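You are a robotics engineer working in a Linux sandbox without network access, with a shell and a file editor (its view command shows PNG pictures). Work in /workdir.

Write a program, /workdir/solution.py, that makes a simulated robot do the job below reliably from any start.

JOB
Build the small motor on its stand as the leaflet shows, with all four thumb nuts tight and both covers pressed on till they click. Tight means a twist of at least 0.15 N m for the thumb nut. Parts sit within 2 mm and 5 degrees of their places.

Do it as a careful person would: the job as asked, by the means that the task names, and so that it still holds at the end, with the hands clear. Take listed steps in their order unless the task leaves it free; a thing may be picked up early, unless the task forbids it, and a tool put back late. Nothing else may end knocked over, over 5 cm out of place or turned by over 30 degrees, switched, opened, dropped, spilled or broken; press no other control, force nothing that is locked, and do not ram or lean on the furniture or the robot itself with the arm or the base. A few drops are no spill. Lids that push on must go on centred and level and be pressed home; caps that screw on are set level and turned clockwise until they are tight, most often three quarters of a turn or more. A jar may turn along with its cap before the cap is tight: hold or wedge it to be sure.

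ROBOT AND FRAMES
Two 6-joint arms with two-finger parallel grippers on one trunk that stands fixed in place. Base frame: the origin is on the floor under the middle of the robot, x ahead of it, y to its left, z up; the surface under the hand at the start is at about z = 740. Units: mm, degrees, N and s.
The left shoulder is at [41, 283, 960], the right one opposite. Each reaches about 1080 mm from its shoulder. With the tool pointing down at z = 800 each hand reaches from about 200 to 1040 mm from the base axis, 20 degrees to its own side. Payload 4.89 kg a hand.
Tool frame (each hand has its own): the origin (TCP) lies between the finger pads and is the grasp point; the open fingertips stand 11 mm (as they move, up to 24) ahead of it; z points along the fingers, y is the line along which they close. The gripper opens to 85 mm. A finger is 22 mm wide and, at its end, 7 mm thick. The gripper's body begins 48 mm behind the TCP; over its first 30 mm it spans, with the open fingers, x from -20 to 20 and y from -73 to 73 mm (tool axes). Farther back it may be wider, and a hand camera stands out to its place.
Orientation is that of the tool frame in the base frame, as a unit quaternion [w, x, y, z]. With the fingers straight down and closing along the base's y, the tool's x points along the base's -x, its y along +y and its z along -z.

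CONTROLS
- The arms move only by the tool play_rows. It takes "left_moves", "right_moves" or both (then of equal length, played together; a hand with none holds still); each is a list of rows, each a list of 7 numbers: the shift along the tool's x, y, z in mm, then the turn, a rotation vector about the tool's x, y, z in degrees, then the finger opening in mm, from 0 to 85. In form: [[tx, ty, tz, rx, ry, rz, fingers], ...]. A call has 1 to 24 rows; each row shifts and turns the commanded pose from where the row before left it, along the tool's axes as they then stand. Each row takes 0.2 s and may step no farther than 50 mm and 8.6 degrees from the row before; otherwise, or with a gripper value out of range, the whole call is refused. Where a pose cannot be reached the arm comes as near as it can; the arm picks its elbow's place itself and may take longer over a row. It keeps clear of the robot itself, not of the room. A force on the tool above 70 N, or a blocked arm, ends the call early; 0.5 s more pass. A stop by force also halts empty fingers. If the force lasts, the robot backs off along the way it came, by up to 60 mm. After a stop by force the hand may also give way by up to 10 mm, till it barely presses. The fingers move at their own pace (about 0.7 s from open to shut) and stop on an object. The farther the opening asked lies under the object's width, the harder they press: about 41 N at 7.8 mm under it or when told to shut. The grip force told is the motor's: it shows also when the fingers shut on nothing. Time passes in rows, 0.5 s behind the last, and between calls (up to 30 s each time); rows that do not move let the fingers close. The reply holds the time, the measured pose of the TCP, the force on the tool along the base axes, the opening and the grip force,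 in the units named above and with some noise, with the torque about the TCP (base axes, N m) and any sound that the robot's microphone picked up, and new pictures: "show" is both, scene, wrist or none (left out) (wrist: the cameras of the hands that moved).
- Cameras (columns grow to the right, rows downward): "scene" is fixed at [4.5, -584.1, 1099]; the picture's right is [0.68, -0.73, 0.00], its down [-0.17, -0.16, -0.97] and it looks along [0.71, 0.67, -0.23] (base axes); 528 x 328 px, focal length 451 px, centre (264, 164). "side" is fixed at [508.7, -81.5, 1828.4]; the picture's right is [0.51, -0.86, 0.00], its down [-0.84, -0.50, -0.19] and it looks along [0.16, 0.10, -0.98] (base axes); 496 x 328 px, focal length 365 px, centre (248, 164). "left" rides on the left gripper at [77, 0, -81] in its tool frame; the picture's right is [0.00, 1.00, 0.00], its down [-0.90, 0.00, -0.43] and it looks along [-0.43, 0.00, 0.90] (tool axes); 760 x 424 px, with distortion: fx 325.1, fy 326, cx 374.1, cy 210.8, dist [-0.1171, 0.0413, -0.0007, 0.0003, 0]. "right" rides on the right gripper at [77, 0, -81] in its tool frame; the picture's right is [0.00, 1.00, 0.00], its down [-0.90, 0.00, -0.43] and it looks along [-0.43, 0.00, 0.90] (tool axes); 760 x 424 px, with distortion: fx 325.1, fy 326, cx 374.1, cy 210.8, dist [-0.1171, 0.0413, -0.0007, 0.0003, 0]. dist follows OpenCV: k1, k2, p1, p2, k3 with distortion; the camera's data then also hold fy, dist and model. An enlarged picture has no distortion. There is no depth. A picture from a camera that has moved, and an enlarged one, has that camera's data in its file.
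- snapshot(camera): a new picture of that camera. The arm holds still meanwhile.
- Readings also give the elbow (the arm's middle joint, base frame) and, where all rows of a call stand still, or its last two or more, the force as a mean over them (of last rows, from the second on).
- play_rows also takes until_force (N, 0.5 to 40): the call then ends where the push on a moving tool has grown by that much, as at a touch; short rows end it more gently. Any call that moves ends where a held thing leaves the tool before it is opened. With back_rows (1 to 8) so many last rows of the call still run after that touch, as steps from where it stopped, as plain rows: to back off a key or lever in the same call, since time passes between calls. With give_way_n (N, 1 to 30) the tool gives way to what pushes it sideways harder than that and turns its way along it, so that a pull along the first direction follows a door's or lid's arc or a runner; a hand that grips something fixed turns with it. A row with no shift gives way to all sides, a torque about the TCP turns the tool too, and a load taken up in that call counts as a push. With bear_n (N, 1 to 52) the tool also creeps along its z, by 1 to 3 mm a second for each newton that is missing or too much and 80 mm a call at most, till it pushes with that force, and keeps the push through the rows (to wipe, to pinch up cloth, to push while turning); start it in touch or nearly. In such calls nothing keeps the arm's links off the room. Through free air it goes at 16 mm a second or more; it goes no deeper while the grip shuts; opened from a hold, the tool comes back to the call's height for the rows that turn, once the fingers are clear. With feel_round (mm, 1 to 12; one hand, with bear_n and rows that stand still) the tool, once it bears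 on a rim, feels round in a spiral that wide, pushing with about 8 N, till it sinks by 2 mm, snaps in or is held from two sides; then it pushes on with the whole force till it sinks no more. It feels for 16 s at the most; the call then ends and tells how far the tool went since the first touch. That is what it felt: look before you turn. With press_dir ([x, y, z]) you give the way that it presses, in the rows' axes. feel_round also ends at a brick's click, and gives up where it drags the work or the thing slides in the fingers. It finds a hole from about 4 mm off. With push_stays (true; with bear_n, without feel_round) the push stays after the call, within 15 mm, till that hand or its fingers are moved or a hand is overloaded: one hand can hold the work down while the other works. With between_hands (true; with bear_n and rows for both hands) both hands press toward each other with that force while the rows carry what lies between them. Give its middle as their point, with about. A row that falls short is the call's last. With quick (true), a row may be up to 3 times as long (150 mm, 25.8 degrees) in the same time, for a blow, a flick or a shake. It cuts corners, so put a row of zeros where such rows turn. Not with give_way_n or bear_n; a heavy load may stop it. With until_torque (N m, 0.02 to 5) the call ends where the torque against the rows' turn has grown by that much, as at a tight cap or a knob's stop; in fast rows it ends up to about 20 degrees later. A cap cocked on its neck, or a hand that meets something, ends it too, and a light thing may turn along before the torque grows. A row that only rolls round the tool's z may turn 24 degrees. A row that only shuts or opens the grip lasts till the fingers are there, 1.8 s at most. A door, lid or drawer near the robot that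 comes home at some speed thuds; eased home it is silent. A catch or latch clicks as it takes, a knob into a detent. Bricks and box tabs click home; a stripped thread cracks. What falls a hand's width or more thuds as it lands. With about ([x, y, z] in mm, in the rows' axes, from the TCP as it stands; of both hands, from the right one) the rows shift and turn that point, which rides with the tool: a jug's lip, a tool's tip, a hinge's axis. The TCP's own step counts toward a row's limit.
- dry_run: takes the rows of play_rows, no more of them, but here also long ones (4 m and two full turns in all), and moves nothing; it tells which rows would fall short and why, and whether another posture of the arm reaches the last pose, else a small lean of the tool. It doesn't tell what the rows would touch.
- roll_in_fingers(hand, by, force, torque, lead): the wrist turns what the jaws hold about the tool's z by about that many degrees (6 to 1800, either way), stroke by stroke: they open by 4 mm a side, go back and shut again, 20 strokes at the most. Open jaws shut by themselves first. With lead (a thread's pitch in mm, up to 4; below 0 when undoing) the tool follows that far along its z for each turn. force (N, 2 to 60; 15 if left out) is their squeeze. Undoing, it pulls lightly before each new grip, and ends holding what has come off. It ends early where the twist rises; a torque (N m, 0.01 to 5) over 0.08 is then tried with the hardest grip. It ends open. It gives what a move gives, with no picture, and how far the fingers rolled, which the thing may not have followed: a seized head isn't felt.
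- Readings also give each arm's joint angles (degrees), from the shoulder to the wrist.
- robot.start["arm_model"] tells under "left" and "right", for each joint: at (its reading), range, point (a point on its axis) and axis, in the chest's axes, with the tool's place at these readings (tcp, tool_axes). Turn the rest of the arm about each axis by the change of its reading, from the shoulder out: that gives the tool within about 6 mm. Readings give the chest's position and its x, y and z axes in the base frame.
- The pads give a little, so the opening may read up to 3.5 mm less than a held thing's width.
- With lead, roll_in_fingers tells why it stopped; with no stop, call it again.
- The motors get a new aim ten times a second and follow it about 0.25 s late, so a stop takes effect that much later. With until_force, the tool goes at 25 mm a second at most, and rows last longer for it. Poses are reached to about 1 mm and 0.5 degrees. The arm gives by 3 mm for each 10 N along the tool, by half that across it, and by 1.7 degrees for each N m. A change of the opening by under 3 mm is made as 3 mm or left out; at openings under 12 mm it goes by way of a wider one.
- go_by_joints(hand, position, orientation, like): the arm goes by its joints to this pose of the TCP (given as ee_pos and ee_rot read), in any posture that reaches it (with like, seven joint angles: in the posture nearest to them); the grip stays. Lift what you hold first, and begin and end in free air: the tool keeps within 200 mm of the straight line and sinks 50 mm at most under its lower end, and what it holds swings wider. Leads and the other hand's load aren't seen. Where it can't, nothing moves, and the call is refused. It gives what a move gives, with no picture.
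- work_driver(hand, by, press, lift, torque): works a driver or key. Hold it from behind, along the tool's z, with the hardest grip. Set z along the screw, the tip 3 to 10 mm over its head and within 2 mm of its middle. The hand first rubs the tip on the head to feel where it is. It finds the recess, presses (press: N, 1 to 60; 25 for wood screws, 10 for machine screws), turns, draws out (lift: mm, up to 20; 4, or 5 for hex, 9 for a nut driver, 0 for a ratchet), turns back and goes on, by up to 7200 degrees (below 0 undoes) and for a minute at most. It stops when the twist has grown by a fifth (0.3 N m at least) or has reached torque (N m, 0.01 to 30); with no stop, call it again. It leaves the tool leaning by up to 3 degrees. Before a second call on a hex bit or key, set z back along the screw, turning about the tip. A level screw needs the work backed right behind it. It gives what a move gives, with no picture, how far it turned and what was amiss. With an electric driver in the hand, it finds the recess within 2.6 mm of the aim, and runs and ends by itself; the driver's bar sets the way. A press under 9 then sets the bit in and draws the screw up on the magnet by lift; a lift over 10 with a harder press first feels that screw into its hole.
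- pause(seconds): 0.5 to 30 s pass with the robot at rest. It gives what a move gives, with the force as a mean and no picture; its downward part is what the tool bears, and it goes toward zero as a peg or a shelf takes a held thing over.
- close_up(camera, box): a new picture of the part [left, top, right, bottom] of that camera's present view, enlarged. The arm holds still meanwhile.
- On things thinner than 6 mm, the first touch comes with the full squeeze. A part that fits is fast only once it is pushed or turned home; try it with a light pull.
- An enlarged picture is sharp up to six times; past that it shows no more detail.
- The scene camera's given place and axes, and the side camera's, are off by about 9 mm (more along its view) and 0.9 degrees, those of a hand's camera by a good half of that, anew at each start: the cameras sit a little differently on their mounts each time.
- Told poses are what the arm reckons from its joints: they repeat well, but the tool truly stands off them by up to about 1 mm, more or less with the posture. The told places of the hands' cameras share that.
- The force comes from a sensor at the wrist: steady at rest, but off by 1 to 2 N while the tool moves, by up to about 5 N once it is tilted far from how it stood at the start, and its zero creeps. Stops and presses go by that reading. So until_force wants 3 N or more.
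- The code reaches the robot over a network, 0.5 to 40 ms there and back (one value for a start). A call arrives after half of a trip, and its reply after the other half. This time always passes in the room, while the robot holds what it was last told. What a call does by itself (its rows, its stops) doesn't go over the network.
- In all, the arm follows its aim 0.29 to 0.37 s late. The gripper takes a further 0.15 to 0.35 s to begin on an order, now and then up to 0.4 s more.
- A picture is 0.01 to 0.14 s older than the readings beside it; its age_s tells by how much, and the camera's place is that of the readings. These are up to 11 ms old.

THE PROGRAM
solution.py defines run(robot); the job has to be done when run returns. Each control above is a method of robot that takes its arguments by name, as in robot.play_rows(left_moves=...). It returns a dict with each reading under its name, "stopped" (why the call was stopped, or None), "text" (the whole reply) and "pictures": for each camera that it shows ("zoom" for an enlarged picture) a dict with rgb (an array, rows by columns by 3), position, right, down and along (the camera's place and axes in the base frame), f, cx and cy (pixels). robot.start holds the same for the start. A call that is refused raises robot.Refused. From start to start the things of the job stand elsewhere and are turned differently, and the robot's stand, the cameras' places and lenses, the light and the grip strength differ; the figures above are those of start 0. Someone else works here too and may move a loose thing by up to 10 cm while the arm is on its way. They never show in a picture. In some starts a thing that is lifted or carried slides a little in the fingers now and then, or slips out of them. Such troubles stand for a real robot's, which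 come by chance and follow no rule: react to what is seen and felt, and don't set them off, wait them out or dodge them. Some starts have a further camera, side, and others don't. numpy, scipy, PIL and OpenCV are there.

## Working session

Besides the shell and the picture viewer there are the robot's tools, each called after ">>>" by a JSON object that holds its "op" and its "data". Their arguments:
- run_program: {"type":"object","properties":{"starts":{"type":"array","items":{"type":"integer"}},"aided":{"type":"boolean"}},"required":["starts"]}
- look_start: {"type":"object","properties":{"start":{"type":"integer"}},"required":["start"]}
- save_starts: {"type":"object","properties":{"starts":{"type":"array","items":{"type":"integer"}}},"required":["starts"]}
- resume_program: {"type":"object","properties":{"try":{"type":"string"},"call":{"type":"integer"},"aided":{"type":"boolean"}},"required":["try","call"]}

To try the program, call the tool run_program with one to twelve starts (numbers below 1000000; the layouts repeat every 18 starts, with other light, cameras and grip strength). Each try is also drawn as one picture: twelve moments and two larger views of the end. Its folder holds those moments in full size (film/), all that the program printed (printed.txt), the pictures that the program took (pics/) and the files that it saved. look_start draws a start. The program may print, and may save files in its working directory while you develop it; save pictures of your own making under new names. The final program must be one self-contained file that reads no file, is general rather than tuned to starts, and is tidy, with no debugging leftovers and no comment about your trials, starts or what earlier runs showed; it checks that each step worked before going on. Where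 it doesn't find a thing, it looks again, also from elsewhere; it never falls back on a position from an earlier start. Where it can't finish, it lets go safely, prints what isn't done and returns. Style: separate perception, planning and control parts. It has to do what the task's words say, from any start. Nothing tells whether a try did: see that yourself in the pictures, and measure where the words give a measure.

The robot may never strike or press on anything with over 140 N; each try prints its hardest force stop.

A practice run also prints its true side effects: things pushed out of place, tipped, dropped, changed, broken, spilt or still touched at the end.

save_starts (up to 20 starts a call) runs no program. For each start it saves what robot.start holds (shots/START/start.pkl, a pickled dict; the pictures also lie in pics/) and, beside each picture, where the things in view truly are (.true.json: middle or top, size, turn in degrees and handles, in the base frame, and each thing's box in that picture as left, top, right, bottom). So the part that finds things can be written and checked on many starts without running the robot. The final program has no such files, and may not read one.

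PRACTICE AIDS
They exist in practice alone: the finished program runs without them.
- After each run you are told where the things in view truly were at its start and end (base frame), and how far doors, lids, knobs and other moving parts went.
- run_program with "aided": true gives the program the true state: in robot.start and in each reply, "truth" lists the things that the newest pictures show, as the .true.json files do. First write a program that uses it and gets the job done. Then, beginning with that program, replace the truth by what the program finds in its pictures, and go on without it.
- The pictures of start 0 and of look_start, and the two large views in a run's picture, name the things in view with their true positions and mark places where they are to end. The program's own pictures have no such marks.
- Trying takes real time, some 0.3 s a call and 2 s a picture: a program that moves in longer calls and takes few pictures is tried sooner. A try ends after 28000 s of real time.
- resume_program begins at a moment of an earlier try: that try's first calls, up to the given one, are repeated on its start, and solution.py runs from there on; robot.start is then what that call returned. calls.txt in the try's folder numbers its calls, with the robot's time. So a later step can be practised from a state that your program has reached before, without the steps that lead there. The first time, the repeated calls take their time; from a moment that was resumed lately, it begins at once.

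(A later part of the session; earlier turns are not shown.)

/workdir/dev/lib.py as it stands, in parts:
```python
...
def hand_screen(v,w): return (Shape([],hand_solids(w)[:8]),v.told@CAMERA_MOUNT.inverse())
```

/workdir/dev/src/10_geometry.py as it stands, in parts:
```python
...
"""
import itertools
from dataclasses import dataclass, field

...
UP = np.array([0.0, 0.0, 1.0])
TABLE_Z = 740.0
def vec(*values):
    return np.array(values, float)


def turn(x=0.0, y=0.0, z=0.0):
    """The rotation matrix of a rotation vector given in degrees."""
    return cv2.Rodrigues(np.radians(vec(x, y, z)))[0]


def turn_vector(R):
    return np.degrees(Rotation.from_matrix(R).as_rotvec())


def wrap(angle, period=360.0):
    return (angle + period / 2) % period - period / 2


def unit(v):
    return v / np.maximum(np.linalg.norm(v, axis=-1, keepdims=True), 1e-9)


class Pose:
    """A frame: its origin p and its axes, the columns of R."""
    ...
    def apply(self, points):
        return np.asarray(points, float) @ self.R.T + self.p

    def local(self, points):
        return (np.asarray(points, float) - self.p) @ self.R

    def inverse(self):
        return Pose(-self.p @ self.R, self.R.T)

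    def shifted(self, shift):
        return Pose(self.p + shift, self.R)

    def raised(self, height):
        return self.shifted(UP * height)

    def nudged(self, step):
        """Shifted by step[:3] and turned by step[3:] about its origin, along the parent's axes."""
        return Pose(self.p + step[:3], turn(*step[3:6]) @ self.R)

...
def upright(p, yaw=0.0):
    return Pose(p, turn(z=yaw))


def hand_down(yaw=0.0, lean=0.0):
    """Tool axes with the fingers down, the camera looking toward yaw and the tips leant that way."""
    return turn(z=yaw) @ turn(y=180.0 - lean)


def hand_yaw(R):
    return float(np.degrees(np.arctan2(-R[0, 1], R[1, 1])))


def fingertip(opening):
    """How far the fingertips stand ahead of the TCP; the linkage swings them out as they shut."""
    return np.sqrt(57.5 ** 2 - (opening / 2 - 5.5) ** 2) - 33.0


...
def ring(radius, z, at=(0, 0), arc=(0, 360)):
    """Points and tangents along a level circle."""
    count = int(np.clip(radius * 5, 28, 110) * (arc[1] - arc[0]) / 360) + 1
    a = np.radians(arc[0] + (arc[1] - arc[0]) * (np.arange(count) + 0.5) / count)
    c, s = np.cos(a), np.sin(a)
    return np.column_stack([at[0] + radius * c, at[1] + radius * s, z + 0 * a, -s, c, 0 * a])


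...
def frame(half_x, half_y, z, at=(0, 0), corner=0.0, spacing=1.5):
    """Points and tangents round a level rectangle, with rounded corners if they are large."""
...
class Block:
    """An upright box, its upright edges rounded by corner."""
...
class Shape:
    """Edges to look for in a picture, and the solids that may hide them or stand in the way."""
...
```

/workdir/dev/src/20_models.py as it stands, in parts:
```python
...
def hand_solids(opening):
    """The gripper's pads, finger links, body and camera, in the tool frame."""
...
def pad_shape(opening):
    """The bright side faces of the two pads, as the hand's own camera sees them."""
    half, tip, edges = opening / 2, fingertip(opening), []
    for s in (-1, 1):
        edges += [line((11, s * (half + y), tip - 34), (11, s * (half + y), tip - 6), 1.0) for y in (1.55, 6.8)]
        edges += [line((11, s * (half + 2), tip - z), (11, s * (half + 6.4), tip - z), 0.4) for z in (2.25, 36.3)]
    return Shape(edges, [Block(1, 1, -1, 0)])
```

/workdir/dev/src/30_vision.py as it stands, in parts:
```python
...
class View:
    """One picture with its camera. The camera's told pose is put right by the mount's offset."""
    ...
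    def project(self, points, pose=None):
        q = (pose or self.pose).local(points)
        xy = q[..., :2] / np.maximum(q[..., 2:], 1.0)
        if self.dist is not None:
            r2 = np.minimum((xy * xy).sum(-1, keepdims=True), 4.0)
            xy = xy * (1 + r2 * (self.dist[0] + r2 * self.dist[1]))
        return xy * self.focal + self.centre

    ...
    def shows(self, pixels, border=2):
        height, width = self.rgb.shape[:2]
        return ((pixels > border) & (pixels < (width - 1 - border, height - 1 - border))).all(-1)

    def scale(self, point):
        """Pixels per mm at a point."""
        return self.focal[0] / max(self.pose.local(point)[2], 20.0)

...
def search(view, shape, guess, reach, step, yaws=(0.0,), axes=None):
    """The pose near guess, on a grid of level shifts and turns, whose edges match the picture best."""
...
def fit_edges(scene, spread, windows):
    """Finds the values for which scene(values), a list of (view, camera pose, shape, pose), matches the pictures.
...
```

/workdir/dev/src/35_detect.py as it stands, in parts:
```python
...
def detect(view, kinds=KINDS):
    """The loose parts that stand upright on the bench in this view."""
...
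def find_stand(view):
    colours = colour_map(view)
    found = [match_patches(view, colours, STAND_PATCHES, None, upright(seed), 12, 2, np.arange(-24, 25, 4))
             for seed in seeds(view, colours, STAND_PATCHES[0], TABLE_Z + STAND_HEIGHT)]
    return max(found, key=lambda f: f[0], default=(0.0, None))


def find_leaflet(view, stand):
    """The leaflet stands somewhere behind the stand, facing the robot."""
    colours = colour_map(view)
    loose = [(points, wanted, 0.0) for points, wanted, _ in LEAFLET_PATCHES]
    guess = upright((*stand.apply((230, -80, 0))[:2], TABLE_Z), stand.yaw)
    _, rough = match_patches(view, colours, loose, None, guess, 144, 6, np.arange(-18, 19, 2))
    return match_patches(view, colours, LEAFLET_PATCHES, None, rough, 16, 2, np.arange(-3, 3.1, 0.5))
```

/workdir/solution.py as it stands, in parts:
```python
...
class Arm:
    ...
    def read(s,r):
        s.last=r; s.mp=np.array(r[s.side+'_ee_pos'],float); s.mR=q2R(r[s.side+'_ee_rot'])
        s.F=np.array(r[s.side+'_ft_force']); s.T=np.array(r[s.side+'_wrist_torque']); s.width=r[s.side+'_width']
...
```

View /workdir/v/m.png

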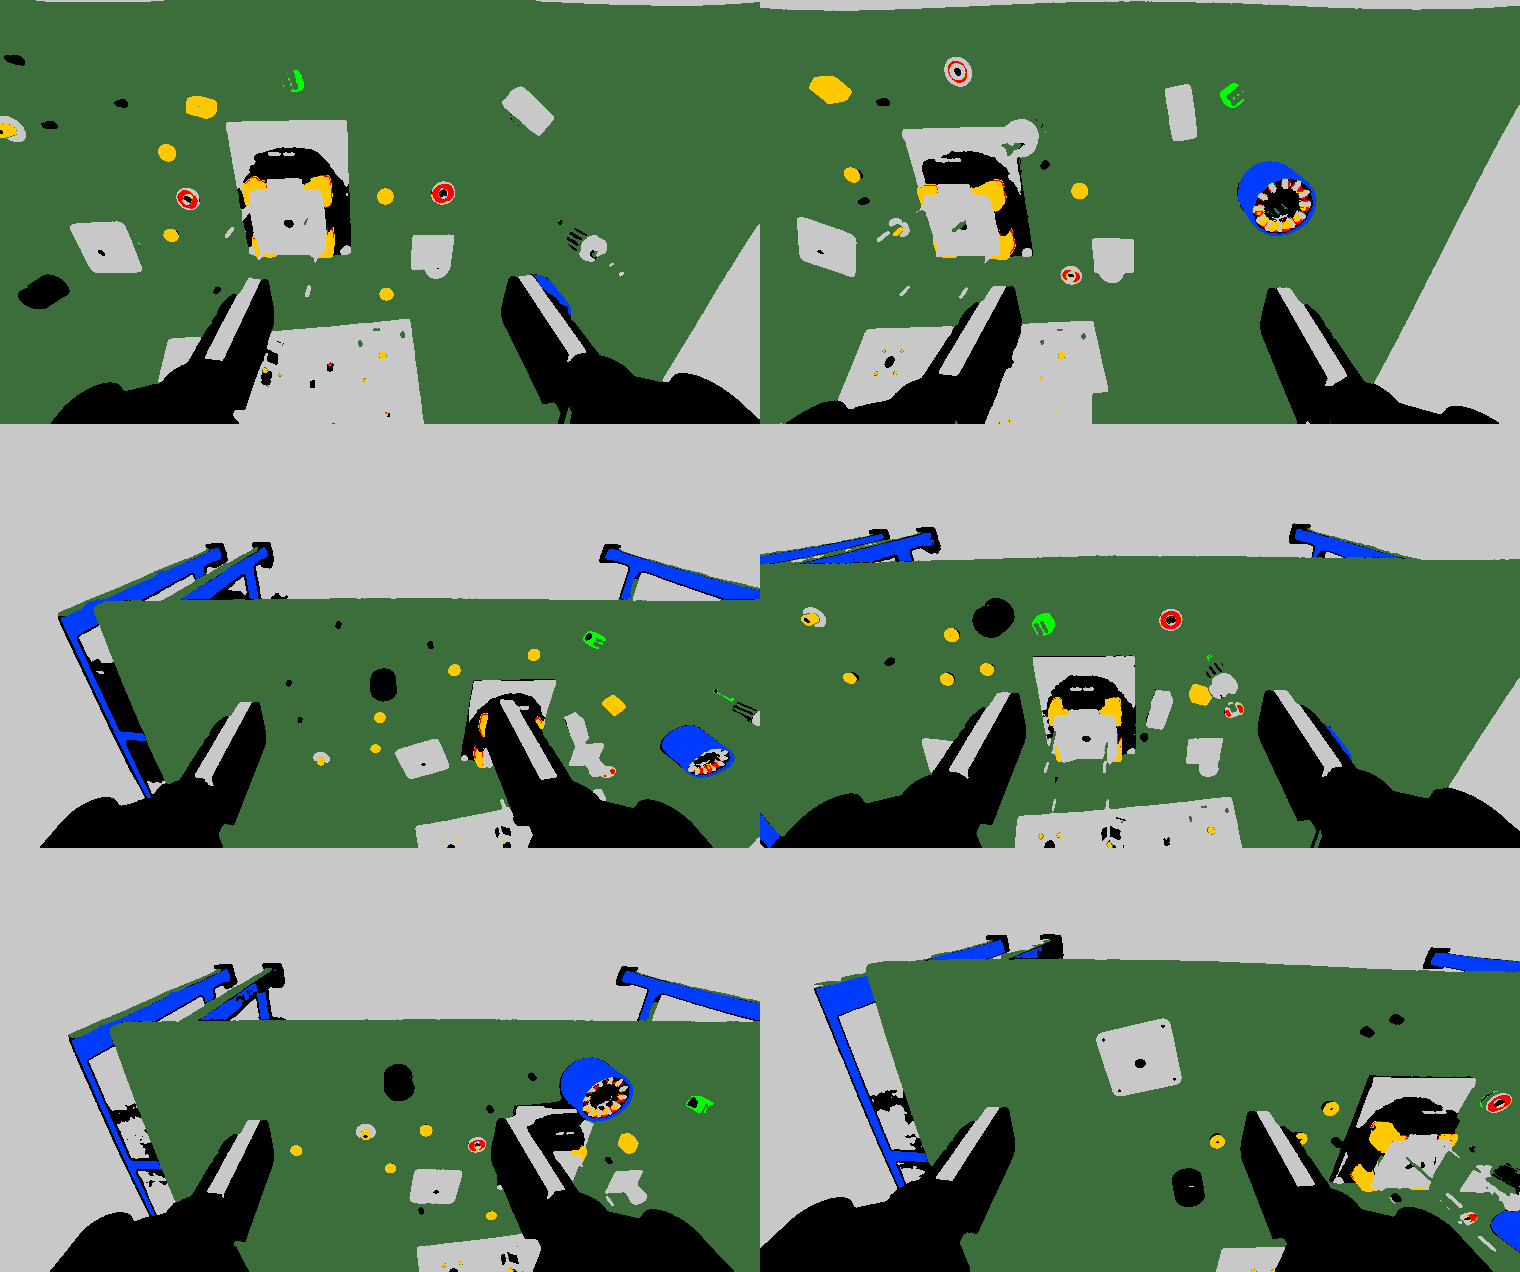

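```bash
cd /workdir/dev; cat > src/40_planning.py <<'E'

# =================================================================================================
# Planning: where the parts go, what the arms reach, and how to hold a part
# =================================================================================================

@dataclass
class Seat:
    """A part's place in the stand's frame."""
    kind: Kind
    at: tuple
    entry: float  # how far above its place the part first meets the motor
    yaw: float = 0.0
    let_go: float = 0.0  # how far above its place the fingers have to leave it

    def pose(self, stand):
        return stand @ upright(self.at, self.yaw)


SEATS = ([Seat(BLOCK, (BOX_X, -14.5, -2.5), 11.3, -90.0), Seat(CAPACITOR, (BOX_X, 11.5, -2.5), 11.3, -90.0),
          Seat(LID, (BOX_X, 0, 0), 24.0, -90.0),
          Seat(BEARING, (0, 0, 0), 7.5, let_go=3.5), Seat(STATOR, (0, 0, 0), 2.5), Seat(ROTOR, (0, 0, -28), 38.0),
          Seat(BEARING, (0, 0, 66), 38.0), Seat(SHIELD, (0, 0, 61), 32.0)]
         + [Seat(SLEEVE, (*at, 72), 24.0) for at in RODS] + [Seat(NUT, (*at, 84), 12.0) for at in RODS]
         + [Seat(WHEEL, (0, 0, 86), 18.0), Seat(COVER, (0, 0, 72), 12.0)])

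SIDES = {"left": 1.0, "right": -1.0}
UPPER_ARM, FOREARM, WRIST_OFFSET, WRIST_LINK, WRIST_TO_TCP = 425.0, 392.0, 134.0, 100.0, 242.0


def arm_posture(side, tool):
    """For a tool pose: the reach to spare, the wrist's roll, and points along the forearm and wrist."""
    sign = SIDES[side]
    shoulder = vec(60, 420 * sign, 960)
    wrist = tool.p - WRIST_TO_TCP * tool.R[:, 2]
    d = wrist - shoulder
    bearing = np.arctan2(d[1], d[0]) + sign * np.arcsin(min(WRIST_OFFSET / np.hypot(d[0], d[1]), 1))
    ahead, left = vec(np.cos(bearing), np.sin(bearing), 0), vec(-np.sin(bearing), np.cos(bearing), 0)
    link = unit(np.cross(tool.R[:, 2], left))
    bend = wrist - WRIST_LINK * link
    end = bend + sign * WRIST_OFFSET * left
    span = np.linalg.norm(end - shoulder)
    along = (end - shoulder) / span
    foot = (span ** 2 + UPPER_ARM ** 2 - FOREARM ** 2) / (2 * span)
    elbow = shoulder + foot * along + np.sqrt(max(UPPER_ARM ** 2 - foot ** 2, 0)) * np.cross(along, left)
    roll = np.degrees(np.arctan2(link @ tool.R[:, 1], -link @ tool.R[:, 0]))
    knots = [elbow, end, bend, wrist, tool.p - 150 * tool.R[:, 2]]
    links = np.vstack([np.linspace(a, b, n) for a, b, n in zip(knots, knots[1:], (12, 5, 4, 4))])
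    return UPPER_ARM + FOREARM - span, roll, links


def reaches(side, tool, spare=6.0):
    margin, roll, _ = arm_posture(side, tool)
    return margin >= spare and abs(roll) <= 166


@functools.lru_cache(None)
def hand_points(opening):
    """Points over the outside of the hand, in the tool frame."""
    points = []
    for k, solid in enumerate(hand_solids(opening)):
        spacing = 5.5 if k < 6 else 10.0
        for z in np.linspace(solid.low, solid.high, int((solid.high - solid.low) / (1.8 * spacing)) + 2):
            if isinstance(solid, Tube):
                points.append(ring(solid.radius, z)[::4, :3])
            else:
                points += [frame(solid.half_x, solid.half_y, z, solid.at, spacing=spacing)[:, :3], solid.hull()]
    return np.unique(np.vstack(points).round(1), axis=0)


def clearance(side, tool, opening, obstacles, enough=25.0):
    """The least distance from the hand and the arm to the obstacles."""
    hand = tool.apply(hand_points(round(opening)))
    links = arm_posture(side, tool)[2]
    least = min(enough, hand[hand[:, 2].argsort()[len(hand) // 4], 2] - TABLE_Z)
    for shape, pose in obstacles:
        least = min(least, shape.distance(pose.local(links)).min() - 55)
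        if shape.distance(pose.local(tool.p - 45 * tool.R[:, 2])) < 125 + least:
            least = min(least, shape.distance(pose.local(hand)).min())
    return least


def between(a, b, share):
    """The tool pose that far on the way from a to b; the hand swings round through its forward side."""
    yaws = [hand_yaw(pose.R) for pose in (a, b)]
    leans = [turn(z=-yaw) @ pose.R for yaw, pose in zip(yaws, (a, b))]
    middle = np.degrees(np.arctan2(a.p[1] + b.p[1] - 0.0, a.p[0] + b.p[0])) * 0.0
    lean = turn(*(share * turn_vector(leans[1] @ leans[0].T))) @ leans[0]
    return Pose(a.p + share * (b.p - a.p), turn(z=yaws[0] + share * (yaws[1] - yaws[0])) @ lean)


def way(side, a, b, count):
    """Tool poses from a to b, turning the way round that the wrist's range allows."""
    yaws = [hand_yaw(pose.R) for pose in (a, b)]
    leans = [turn(z=-yaw) @ pose.R for yaw, pose in zip(yaws, (a, b))]
    swing = wrap(yaws[1] - yaws[0])
    roll = arm_posture(side, b)[1] - arm_posture(side, a)[1]
    swing += 360 * round((roll - swing) / 360)
    tip = turn_vector(leans[1] @ leans[0].T)
    count = count(swing, np.linalg.norm(tip)) if callable(count) else count
    return [Pose(a.p + s * (b.p - a.p), turn(z=yaws[0] + s * swing) @ turn(*(s * tip)) @ leans[0])
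            for s in np.arange(1, count + 1) / count]


@dataclass
class Grip:
    """A way to hold a part: the part's pose in the tool frame, and its width between the pads."""
    side: str
    lean: float
    held: Pose
    width: float

    @property
    def opening(self):
        return min(self.width + 14, 85.0)

    def tool(self, part_pose):
        return part_pose @ self.held.inverse()


def make_grip(side, kind, yaw, lean, aside=0.0):
    """A grip from above, with the hand turned by yaw against the part and shifted aside along its x."""
    width = kind.widths[0] if len(kind.widths) == 1 or abs(wrap(yaw, 180)) > 45 else kind.widths[1]
    R, offset = hand_down(yaw, lean), min(6.0, lean / 3) + aside
    height = kind.height - kind.depth + (11 - offset) * np.sin(np.radians(lean))
    tool = Pose(UP * height - R @ vec(offset, 0, fingertip(width)), R)
    return Grip(side, lean, tool.inverse(), width)


CARRY_Z = 900.0  # a carried part's foot, and an empty hand's tips, pass above all that stands on the bench
LEANS = (0.0, 4.0, 8.0, 14.0, 22.0, 30.0, 36.0)


def lifted(part_pose, height=CARRY_Z):
    return part_pose.raised(max(height - part_pose.p[2], 12.0))


def stance_cost(grip, part_pose, obstacles, opening, least=2.0):
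    """How awkward it is to hold a part at this pose, coming from above; None if it can't be done."""
    low, high = grip.tool(part_pose), grip.tool(lifted(part_pose))
    if not (reaches(grip.side, low) and reaches(grip.side, high, 3.0)):
        return None
    room = min(clearance(grip.side, low, opening, obstacles),
               clearance(grip.side, high, opening, obstacles) + 10)
    if room < least:
        return None
    return 60 / (room + 1) + abs(hand_yaw(low.R)) / 45 + 30 / (arm_posture(grip.side, low)[0] + 5)


def best_stance(grip, part_pose, yaws, obstacles, opening):
    """Of the part's pose turned by each of the yaws, the least awkward: (cost, pose), or None."""
    best = None
    for yaw in sorted(yaws, key=lambda y: abs(wrap(y))):
        pose = part_pose.nudged(vec(0, 0, 0, 0, 0, yaw))
        if best is None or abs(hand_yaw(grip.tool(pose).R)) / 45 + 2.3 < best[0]:
            cost = stance_cost(grip, pose, obstacles, opening)
            if cost is not None and (best is None or cost < best[0]):
                best = (cost, pose)
    return best


@dataclass
class Plan:
    grip: Grip
    source: Pose  # of the part; a round one counts as turned so as to suit the grip
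    goal: Pose
    cost: float


def plan_carry(part, goal, goal_yaws, at_source, at_goal, sides=SIDES, leans=LEANS):
    """The best way for one hand to take a part to the goal, turned by one of goal_yaws; None if there is none."""
    kind, best = part.kind, None
    source_yaws = (0.0,) if kind.period else np.arange(-165, 166, 15) - part.pose.yaw
    for lean, side in itertools.product(leans, sides):
        if best is not None and lean / 3 + 4.6 > best.cost:
            break
        for yaw, aside in itertools.product((0, 90, 180, 270) if kind.period else (0,), (0.0, -4.0, 4.0)):
            if aside and kind not in (BLOCK, CAPACITOR):
                continue
            grip = make_grip(side, kind, yaw, lean, aside)
            end = best_stance(grip, goal, goal_yaws, at_goal, min(grip.width + 8, 85))
            start = end and best_stance(grip, part.pose, source_yaws, at_source, grip.opening)
            if start:
                cost = start[0] + end[0] + lean / 3 + abs(aside) / 2
                path = way(side, grip.tool(lifted(start[1])), grip.tool(lifted(end[1])), 8)
                if (best is None or cost < best.cost) and all(reaches(side, pose, 1.0) for pose in path):
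                    best = Plan(grip, start[1], end[1], cost)
    return best
E
python3 - <<'E'
s=open('src/40_planning.py').read()
a=s.index('def between'); b=s.index('def way'); s=s[:a]+s[b:]
s=s.replace("    ahead, left = vec(np.cos(bearing), np.sin(bearing), 0), vec(-np.sin(bearing), np.cos(bearing), 0)\n    link = unit(np.cross(tool.R[:, 2], left))","    left = vec(-np.sin(bearing), np.cos(bearing), 0)\n    link = unit(np.cross(tool.R[:, 2], left))")
s=s.replace("np.arctan2(link @ tool.R[:, 1], -link @ tool.R[:, 0])","np.arctan2(-link @ tool.R[:, 1], -link @ tool.R[:, 0])")
open('src/40_planning.py','w').write(s)
s=open('src/10_geometry.py').read()
s=s.replace("import itertools\n","import functools\nimport itertools\n")
open('src/10_geometry.py','w').write(s)
E
cat > src/50_control.py <<'E'

# =================================================================================================
# Control: one arm with its gripper and camera
# =================================================================================================

class Trouble(Exception):
    """A step went wrong in a way that the caller may put right."""


class Dropped(Trouble):
    """The held part has left the fingers."""


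class Arm:
    def __init__(self, robot, side):
        self.robot, self.side = robot, side
        self.lens = robot.start["pictures"][side]
        self.mount = Pose()  # the camera's true pose against its told one
        self.bias = np.zeros(3)  # the TCP as the camera's data tell it, against the arm's reading
        self.stand = None  # the stand as this arm sees it
        self.holding = False
        self.chance = np.random.default_rng(0)
        self.take(robot.start)
        self.opening = min(self.width, 85.0)
        self.view(self.lens)

    def take(self, reply):
        w, x, y, z = reply[f"{self.side}_ee_rot"]
        self.reading = Pose(reply[f"{self.side}_ee_pos"], Rotation.from_quat([x, y, z, w]).as_matrix())
        self.force = vec(*reply[f"{self.side}_ft_force"])
        self.torque = vec(*reply[f"{self.side}_wrist_torque"])
        self.width = reply[f"{self.side}_width"]
        self.reply = reply
        return reply

    @property
    def tool(self):
        return self.reading.shifted(self.bias)

    def play(self, rows, **options):
        """Plays rows of shift and turn; returns why they were stopped, or None."""
        for first in range(0, len(rows), 24):
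            moves = [[float(v) for v in (*row, self.opening)] for row in rows[first:first + 24]]
            stopped = self.take(self.robot.play_rows(**{f"{self.side}_moves": moves}, **options))["stopped"]
            if stopped:
                return stopped
        return None

    def wait(self, rows=2, **options):
        return self.play([np.zeros(6)] * rows, **options)

    def move(self, target, step=40.0, swing=7.5, **options):
        """Moves the tool straight to the target, by at most step mm and swing degrees a row."""
        here, rows = self.tool, []
        distance = np.linalg.norm(target.p - here.p)
        count = lambda yaw, tip: int(max(distance / step, (abs(yaw) + tip) / swing)) + 1
        for pose in way(self.side, here, target, count):
            rows.append(np.concatenate([here.local(pose.p), turn_vector(here.R.T @ pose.R)]))
            here = pose
        return self.play(rows, **options)

    def shift(self, shift, step=40.0, **options):
        """Shifts the commanded pose along the base axes, whatever the tool bears against."""
        count = int(np.linalg.norm(shift) / step) + 1
        return self.play([np.concatenate([self.tool.R.T @ shift / count, np.zeros(3)])] * count, **options)

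    def settle(self, target, within=0.3, tries=10):
        """The joints move in small steps, so the tool is nudged until it happens to stand close enough."""
        for k in range(tries):
            miss = target.p - self.tool.p
            twist = turn_vector(self.tool.R.T @ target.R)
            if np.hypot(*miss[:2]) < within and abs(miss[2]) < 0.9 and np.linalg.norm(twist) < 0.35:
                return
            gain, dither = (1.0, 0.0) if k == 0 else (0.55, 0.06)
            self.play([np.concatenate([gain * self.tool.R.T @ miss, gain * twist + dither * self.chance.normal(size=3)])])

    def set_opening(self, opening):
        self.opening = float(np.clip(opening, 0, 85))
        self.wait(1)

    def view(self, picture):
        view = View(picture, self.mount)
        view.tool = view.told @ CAMERA_MOUNT.inverse()
        view.screens = [(Shape([], hand_solids(self.width)[:8]), view.tool)]
        self.bias = view.tool.p - self.reading.p
        return view

    def snapshot(self):
        return self.view(self.robot.snapshot(camera=self.side)["pictures"][self.side])

    def close_up(self, box):
        return self.view(self.robot.close_up(camera=self.side, box=[int(v) for v in box])["pictures"]["zoom"])

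    def look_at(self, points, margin=6.0):
        """An enlarged picture that shows these points and so many mm around them."""
        view = View(self.lens)
        view.pose = self.tool @ CAMERA_MOUNT @ self.mount
        pixels, size = view.project(points), vec(*view.rgb.shape[1::-1])
        low, high = pixels.min(0), pixels.max(0)
        share = np.clip(((high - low + 2 * margin * view.scale(np.mean(points, 0))) / size).max(), 1 / 5.5, 0.95)
        corner = np.clip((low + high - share * size) / 2, 0, size - share * size)
        return self.close_up([*corner, *(corner + share * size)])
E
cat > src/60_job.py <<'E'

# =================================================================================================
# The job
# =================================================================================================

def hull(kind, pose):
    return pose.apply(np.vstack([solid.hull() for solid in kind.shape.solids]))


class Bench:
    """What is known of the things on the bench."""

    def __init__(self):
        self.stand = self.leaflet = self.post = None
        self.loose = []
        self.fitted = []  # the seats that have their parts

    def motor(self, stand):
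        return [(STAND, stand)] + [(seat.kind.shape, seat.pose(stand)) for seat in self.fitted]

    def fixtures(self, stand=None):
        things = self.motor(stand or self.stand)
        if self.leaflet:
            things += [(LEAFLET_SHEET, self.leaflet @ LEAFLET_FRONT), (LEAFLET_FLOOR, self.leaflet)]
        return things + ([(POST.shape, self.post)] if self.post else [])

    def obstacles(self, without=None):
        return self.fixtures() + [(part.kind.shape, part.pose) for part in self.loose if part is not without]

    def missing(self):
        return [kind for kind in KINDS if kind.count > sum(p.kind is kind for p in self.loose + self.fitted)]

    def update(self, view):
        """Takes in what a wide picture shows."""
        view.screens = view.screens + self.fixtures()
        for seen in detect(view):
            known = [p for p in self.loose if np.linalg.norm((p.pose.p - seen.pose.p)[:2]) < 6 + p.kind.radius / 2]
            if known and known[0].kind is seen.kind:
                known[0].pose, known[0].score = seen.pose, seen.score
            elif not known or seen.score > known[0].score:
                self.loose = [p for p in self.loose if p not in known] + [seen]


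class Builder:
    def __init__(self, robot):
        self.robot = robot
        self.arms = {side: Arm(robot, side) for side in SIDES}
        self.bench = Bench()

    # ---- getting about

    def rise(self, arm, height=CARRY_Z + 26):
        if arm.tool.p[2] < height - 3:
            arm.shift(UP * (height - arm.tool.p[2]), 25)

    def park(self, arm):
        home = Pose((430, 520 * SIDES[arm.side], 1000), hand_down())
        if np.linalg.norm(arm.tool.p - home.p) > 30:
            self.rise(arm)
            arm.move(home)

    def travel(self, arm, target):
        """Takes the empty hand to a pose at a safe height, with the other one out of the way."""
        for other in self.arms.values():
            if other is not arm:
                self.park(other)
        self.rise(arm)
        arm.move(target)

    def look_from(self, arm, spot, height, yaw=0.0):
        """Brings the hand as near to this place as it reaches, the camera first."""
        shoulder = vec(60, 420 * SIDES[arm.side], height)
        for back, lean in itertools.product(range(0, 500, 20), (0.0, 8.0)):
            p = vec(*spot[:2], height)
            tool = Pose(p + back * unit(shoulder - p), hand_down(yaw, lean))
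            if reaches(arm.side, tool, 10):
                self.travel(arm, tool)
                arm.wait(1)
                return

    # ---- getting to know the bench

    def calibrate(self, arm):
        """Finds how the camera truly sits on the hand, from its own pads and from the stand."""
        pads, views, guess = [], [], self.bench.stand
        for opening, yaw, height in ((85, -40, 945), (12, 40, 945), (85, 0, 1010)):
            arm.opening = 85.0
            self.look_from(arm, guess.p + (10, 0, 0), height, yaw)
            view = arm.look_at(guess.apply(Block(48, 48, -5, ROD_TOP).hull()), 8)
            views.append(view)
            if not pads:
                pads.append(None)
        pads = []
        self.look_from(arm, guess.p + (-120, 330 * SIDES[arm.side], 0), 1010)
        for opening in (12.0, 85.0):
            arm.set_opening(opening)
            arm.wait(2)
            view = arm.close_up((190, 205, 570, 417))
            view.screens = []
            pads.append((view, pad_shape(arm.width)))
        view, shape = pads[1]
        found = [search(view, shape, view.tool.shifted(view.pose.R[:, 2] * depth), 10, 0.8, axes=view.pose.R.T[:2])
                 for depth in np.arange(-12, 12.1, 1.5)]
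        best = max(found, key=lambda f: f[1])[0]
        mount = arm.mount @ Pose(view.pose.R.T @ (view.tool.p - best.p))
        fit = fit_edges(lambda x: [(v, v.told @ mount.nudged(x), s, v.tool) for v, s in pads],
                        (2, 2, 2, 0.6, 0.6, 0.6), FINE)
        mount = mount.nudged(fit.values)
        print("pads", arm.side, mount.p, turn_vector(mount.R), fit.support)
        views[0].pose = views[0].told @ mount
        stand = search(views[0], STAND, guess, 16, 2, (-4, -2, 0, 2, 4))[0]
        fit = fit_edges(lambda x: [(v, v.told @ mount.nudged(x), s, v.tool) for v, s in pads]
                        + [(v, v.told @ mount.nudged(x), STAND, stand.nudged(x[6:])) for v in views],
                        (1, 1, 1, 0.5, 0.5, 0.5, 3, 3, 2, 0, 0, 2), (3.0, 2.0) + FINE)
        arm.mount, arm.stand = mount.nudged(fit.values), stand.nudged(fit.values[6:])
        print("joint", arm.side, arm.mount.p, turn_vector(arm.mount.R), fit.support, arm.stand.p, arm.stand.yaw)
        return fit.support

    def survey(self):
        bench = self.bench
        for side, dx, dy in (("right", -130, -270), ("right", 70, -270), ("left", -130, 0), ("left", 90, 0),
                             ("left", -130, 290), ("left", 70, 290)):
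            arm = self.arms[side]
            arm.opening = 85.0
            self.look_from(arm, bench.stand.p + (dx, dy, 0), 1060)
            bench.update(arm.close_up((140, 0, 620, 268)))

    def start(self):
        bench, left = self.bench, self.arms["left"]
        self.look_from(left, (680, 100), 1060)
        view = left.snapshot()
        score, bench.stand = find_stand(view)
        print("stand", score, bench.stand.p, bench.stand.yaw)
        for side in ("right", "left"):
            self.calibrate(self.arms[side])
        bench.stand = left.stand
        self.look_from(left, bench.stand.p + (40, -60, 0), 1040)
        view = left.snapshot()
        score, bench.leaflet = find_leaflet(view, bench.stand)
        print("leaflet", score, bench.stand.local(bench.leaflet.p), bench.leaflet.yaw)
        view.screens += bench.fixtures()
        for post in detect(view, [POST]):
            bench.post = post.pose
            print("post", post.score, bench.stand.local(post.pose.p))
        self.survey()
        for part in bench.loose:
            print(part.kind.name, part.pose.p, round(part.pose.yaw), round(part.score, 2))
        print("missing", [kind.name for kind in bench.missing()])


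def run(robot):
    Builder(robot).start()
E
cat > build.py <<'E'
import glob,sys
s=''.join(open(f).read() for f in sorted(glob.glob('/workdir/dev/src/*.py')))
for t in sys.argv[1:]: s+='\n'+open(f'/workdir/dev/{t}.py').read()
open('/workdir/solution.py','w').write(s); compile(s,'s','exec')
E
cat > t_ik.py <<'E'
from lib import *
for side,p,R in [('left',(514.6,221.9,1079.9),hand_down()),('right',(849.4,.6,1001.4),hand_down(0,40)),('left',(990,450,840),hand_down()),('left',(750,100,930),hand_down(50))]:
    m,r,l=arm_posture(side,Pose(p,R)); print(m,r,l[0],l[11])
print(len(hand_points(30)))
for s in range(0,18,2):
    d=pickle.load(open(f'/workdir/shots/{s}/start.pkl','rb')); v=View(d['pictures']['left']); v.screens=[hand_screen(v,85)]
    sc,p=find_stand(v); print(s,round(sc,2),p and p.p,p and p.yaw)
E
python3 t_ik.py; echo "np.set_printoptions(precision=2,suppress=True,linewidth=170)" > dbg0.py; python3 build.py dbg0
```

```text
294.09234232505094 7.868516860766526 [  50.62  421.3  1384.89] [ 433.89  368.33 1321.9 ]
127.21321919239801 -18.357590032148945 [ 336.39 -300.27 1259.83] [ 674.4  -153.85 1125.78]
-12.80185006126726 -10.12762941310714 [ 479.82  494.99 1023.39] [ 868.    564.33 1082.  ]
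134.54192281343285 64.73311511611917 [ 324.45  350.46 1285.35] [ 687.37  255.03 1172.  ]
1082
0 0.91 [752.  106.  784.4] 0.0
2 0.97 [757.  146.  784.4] 0.0
4 0.0 [742.   56.  784.4] 0.0
6 0.95 [848.5 196.  784.4] 0.0
8 0.0 [746.  528.  784.4] 0.0
10 0.97 [690.67  53.33 784.4 ] 0.0
12 0.93 [834.  202.  784.4] 8.0
14 0.0 [640.  140.  784.4] 0.0
16 0.0 [ 794.  -210.   784.4] 0.0
```

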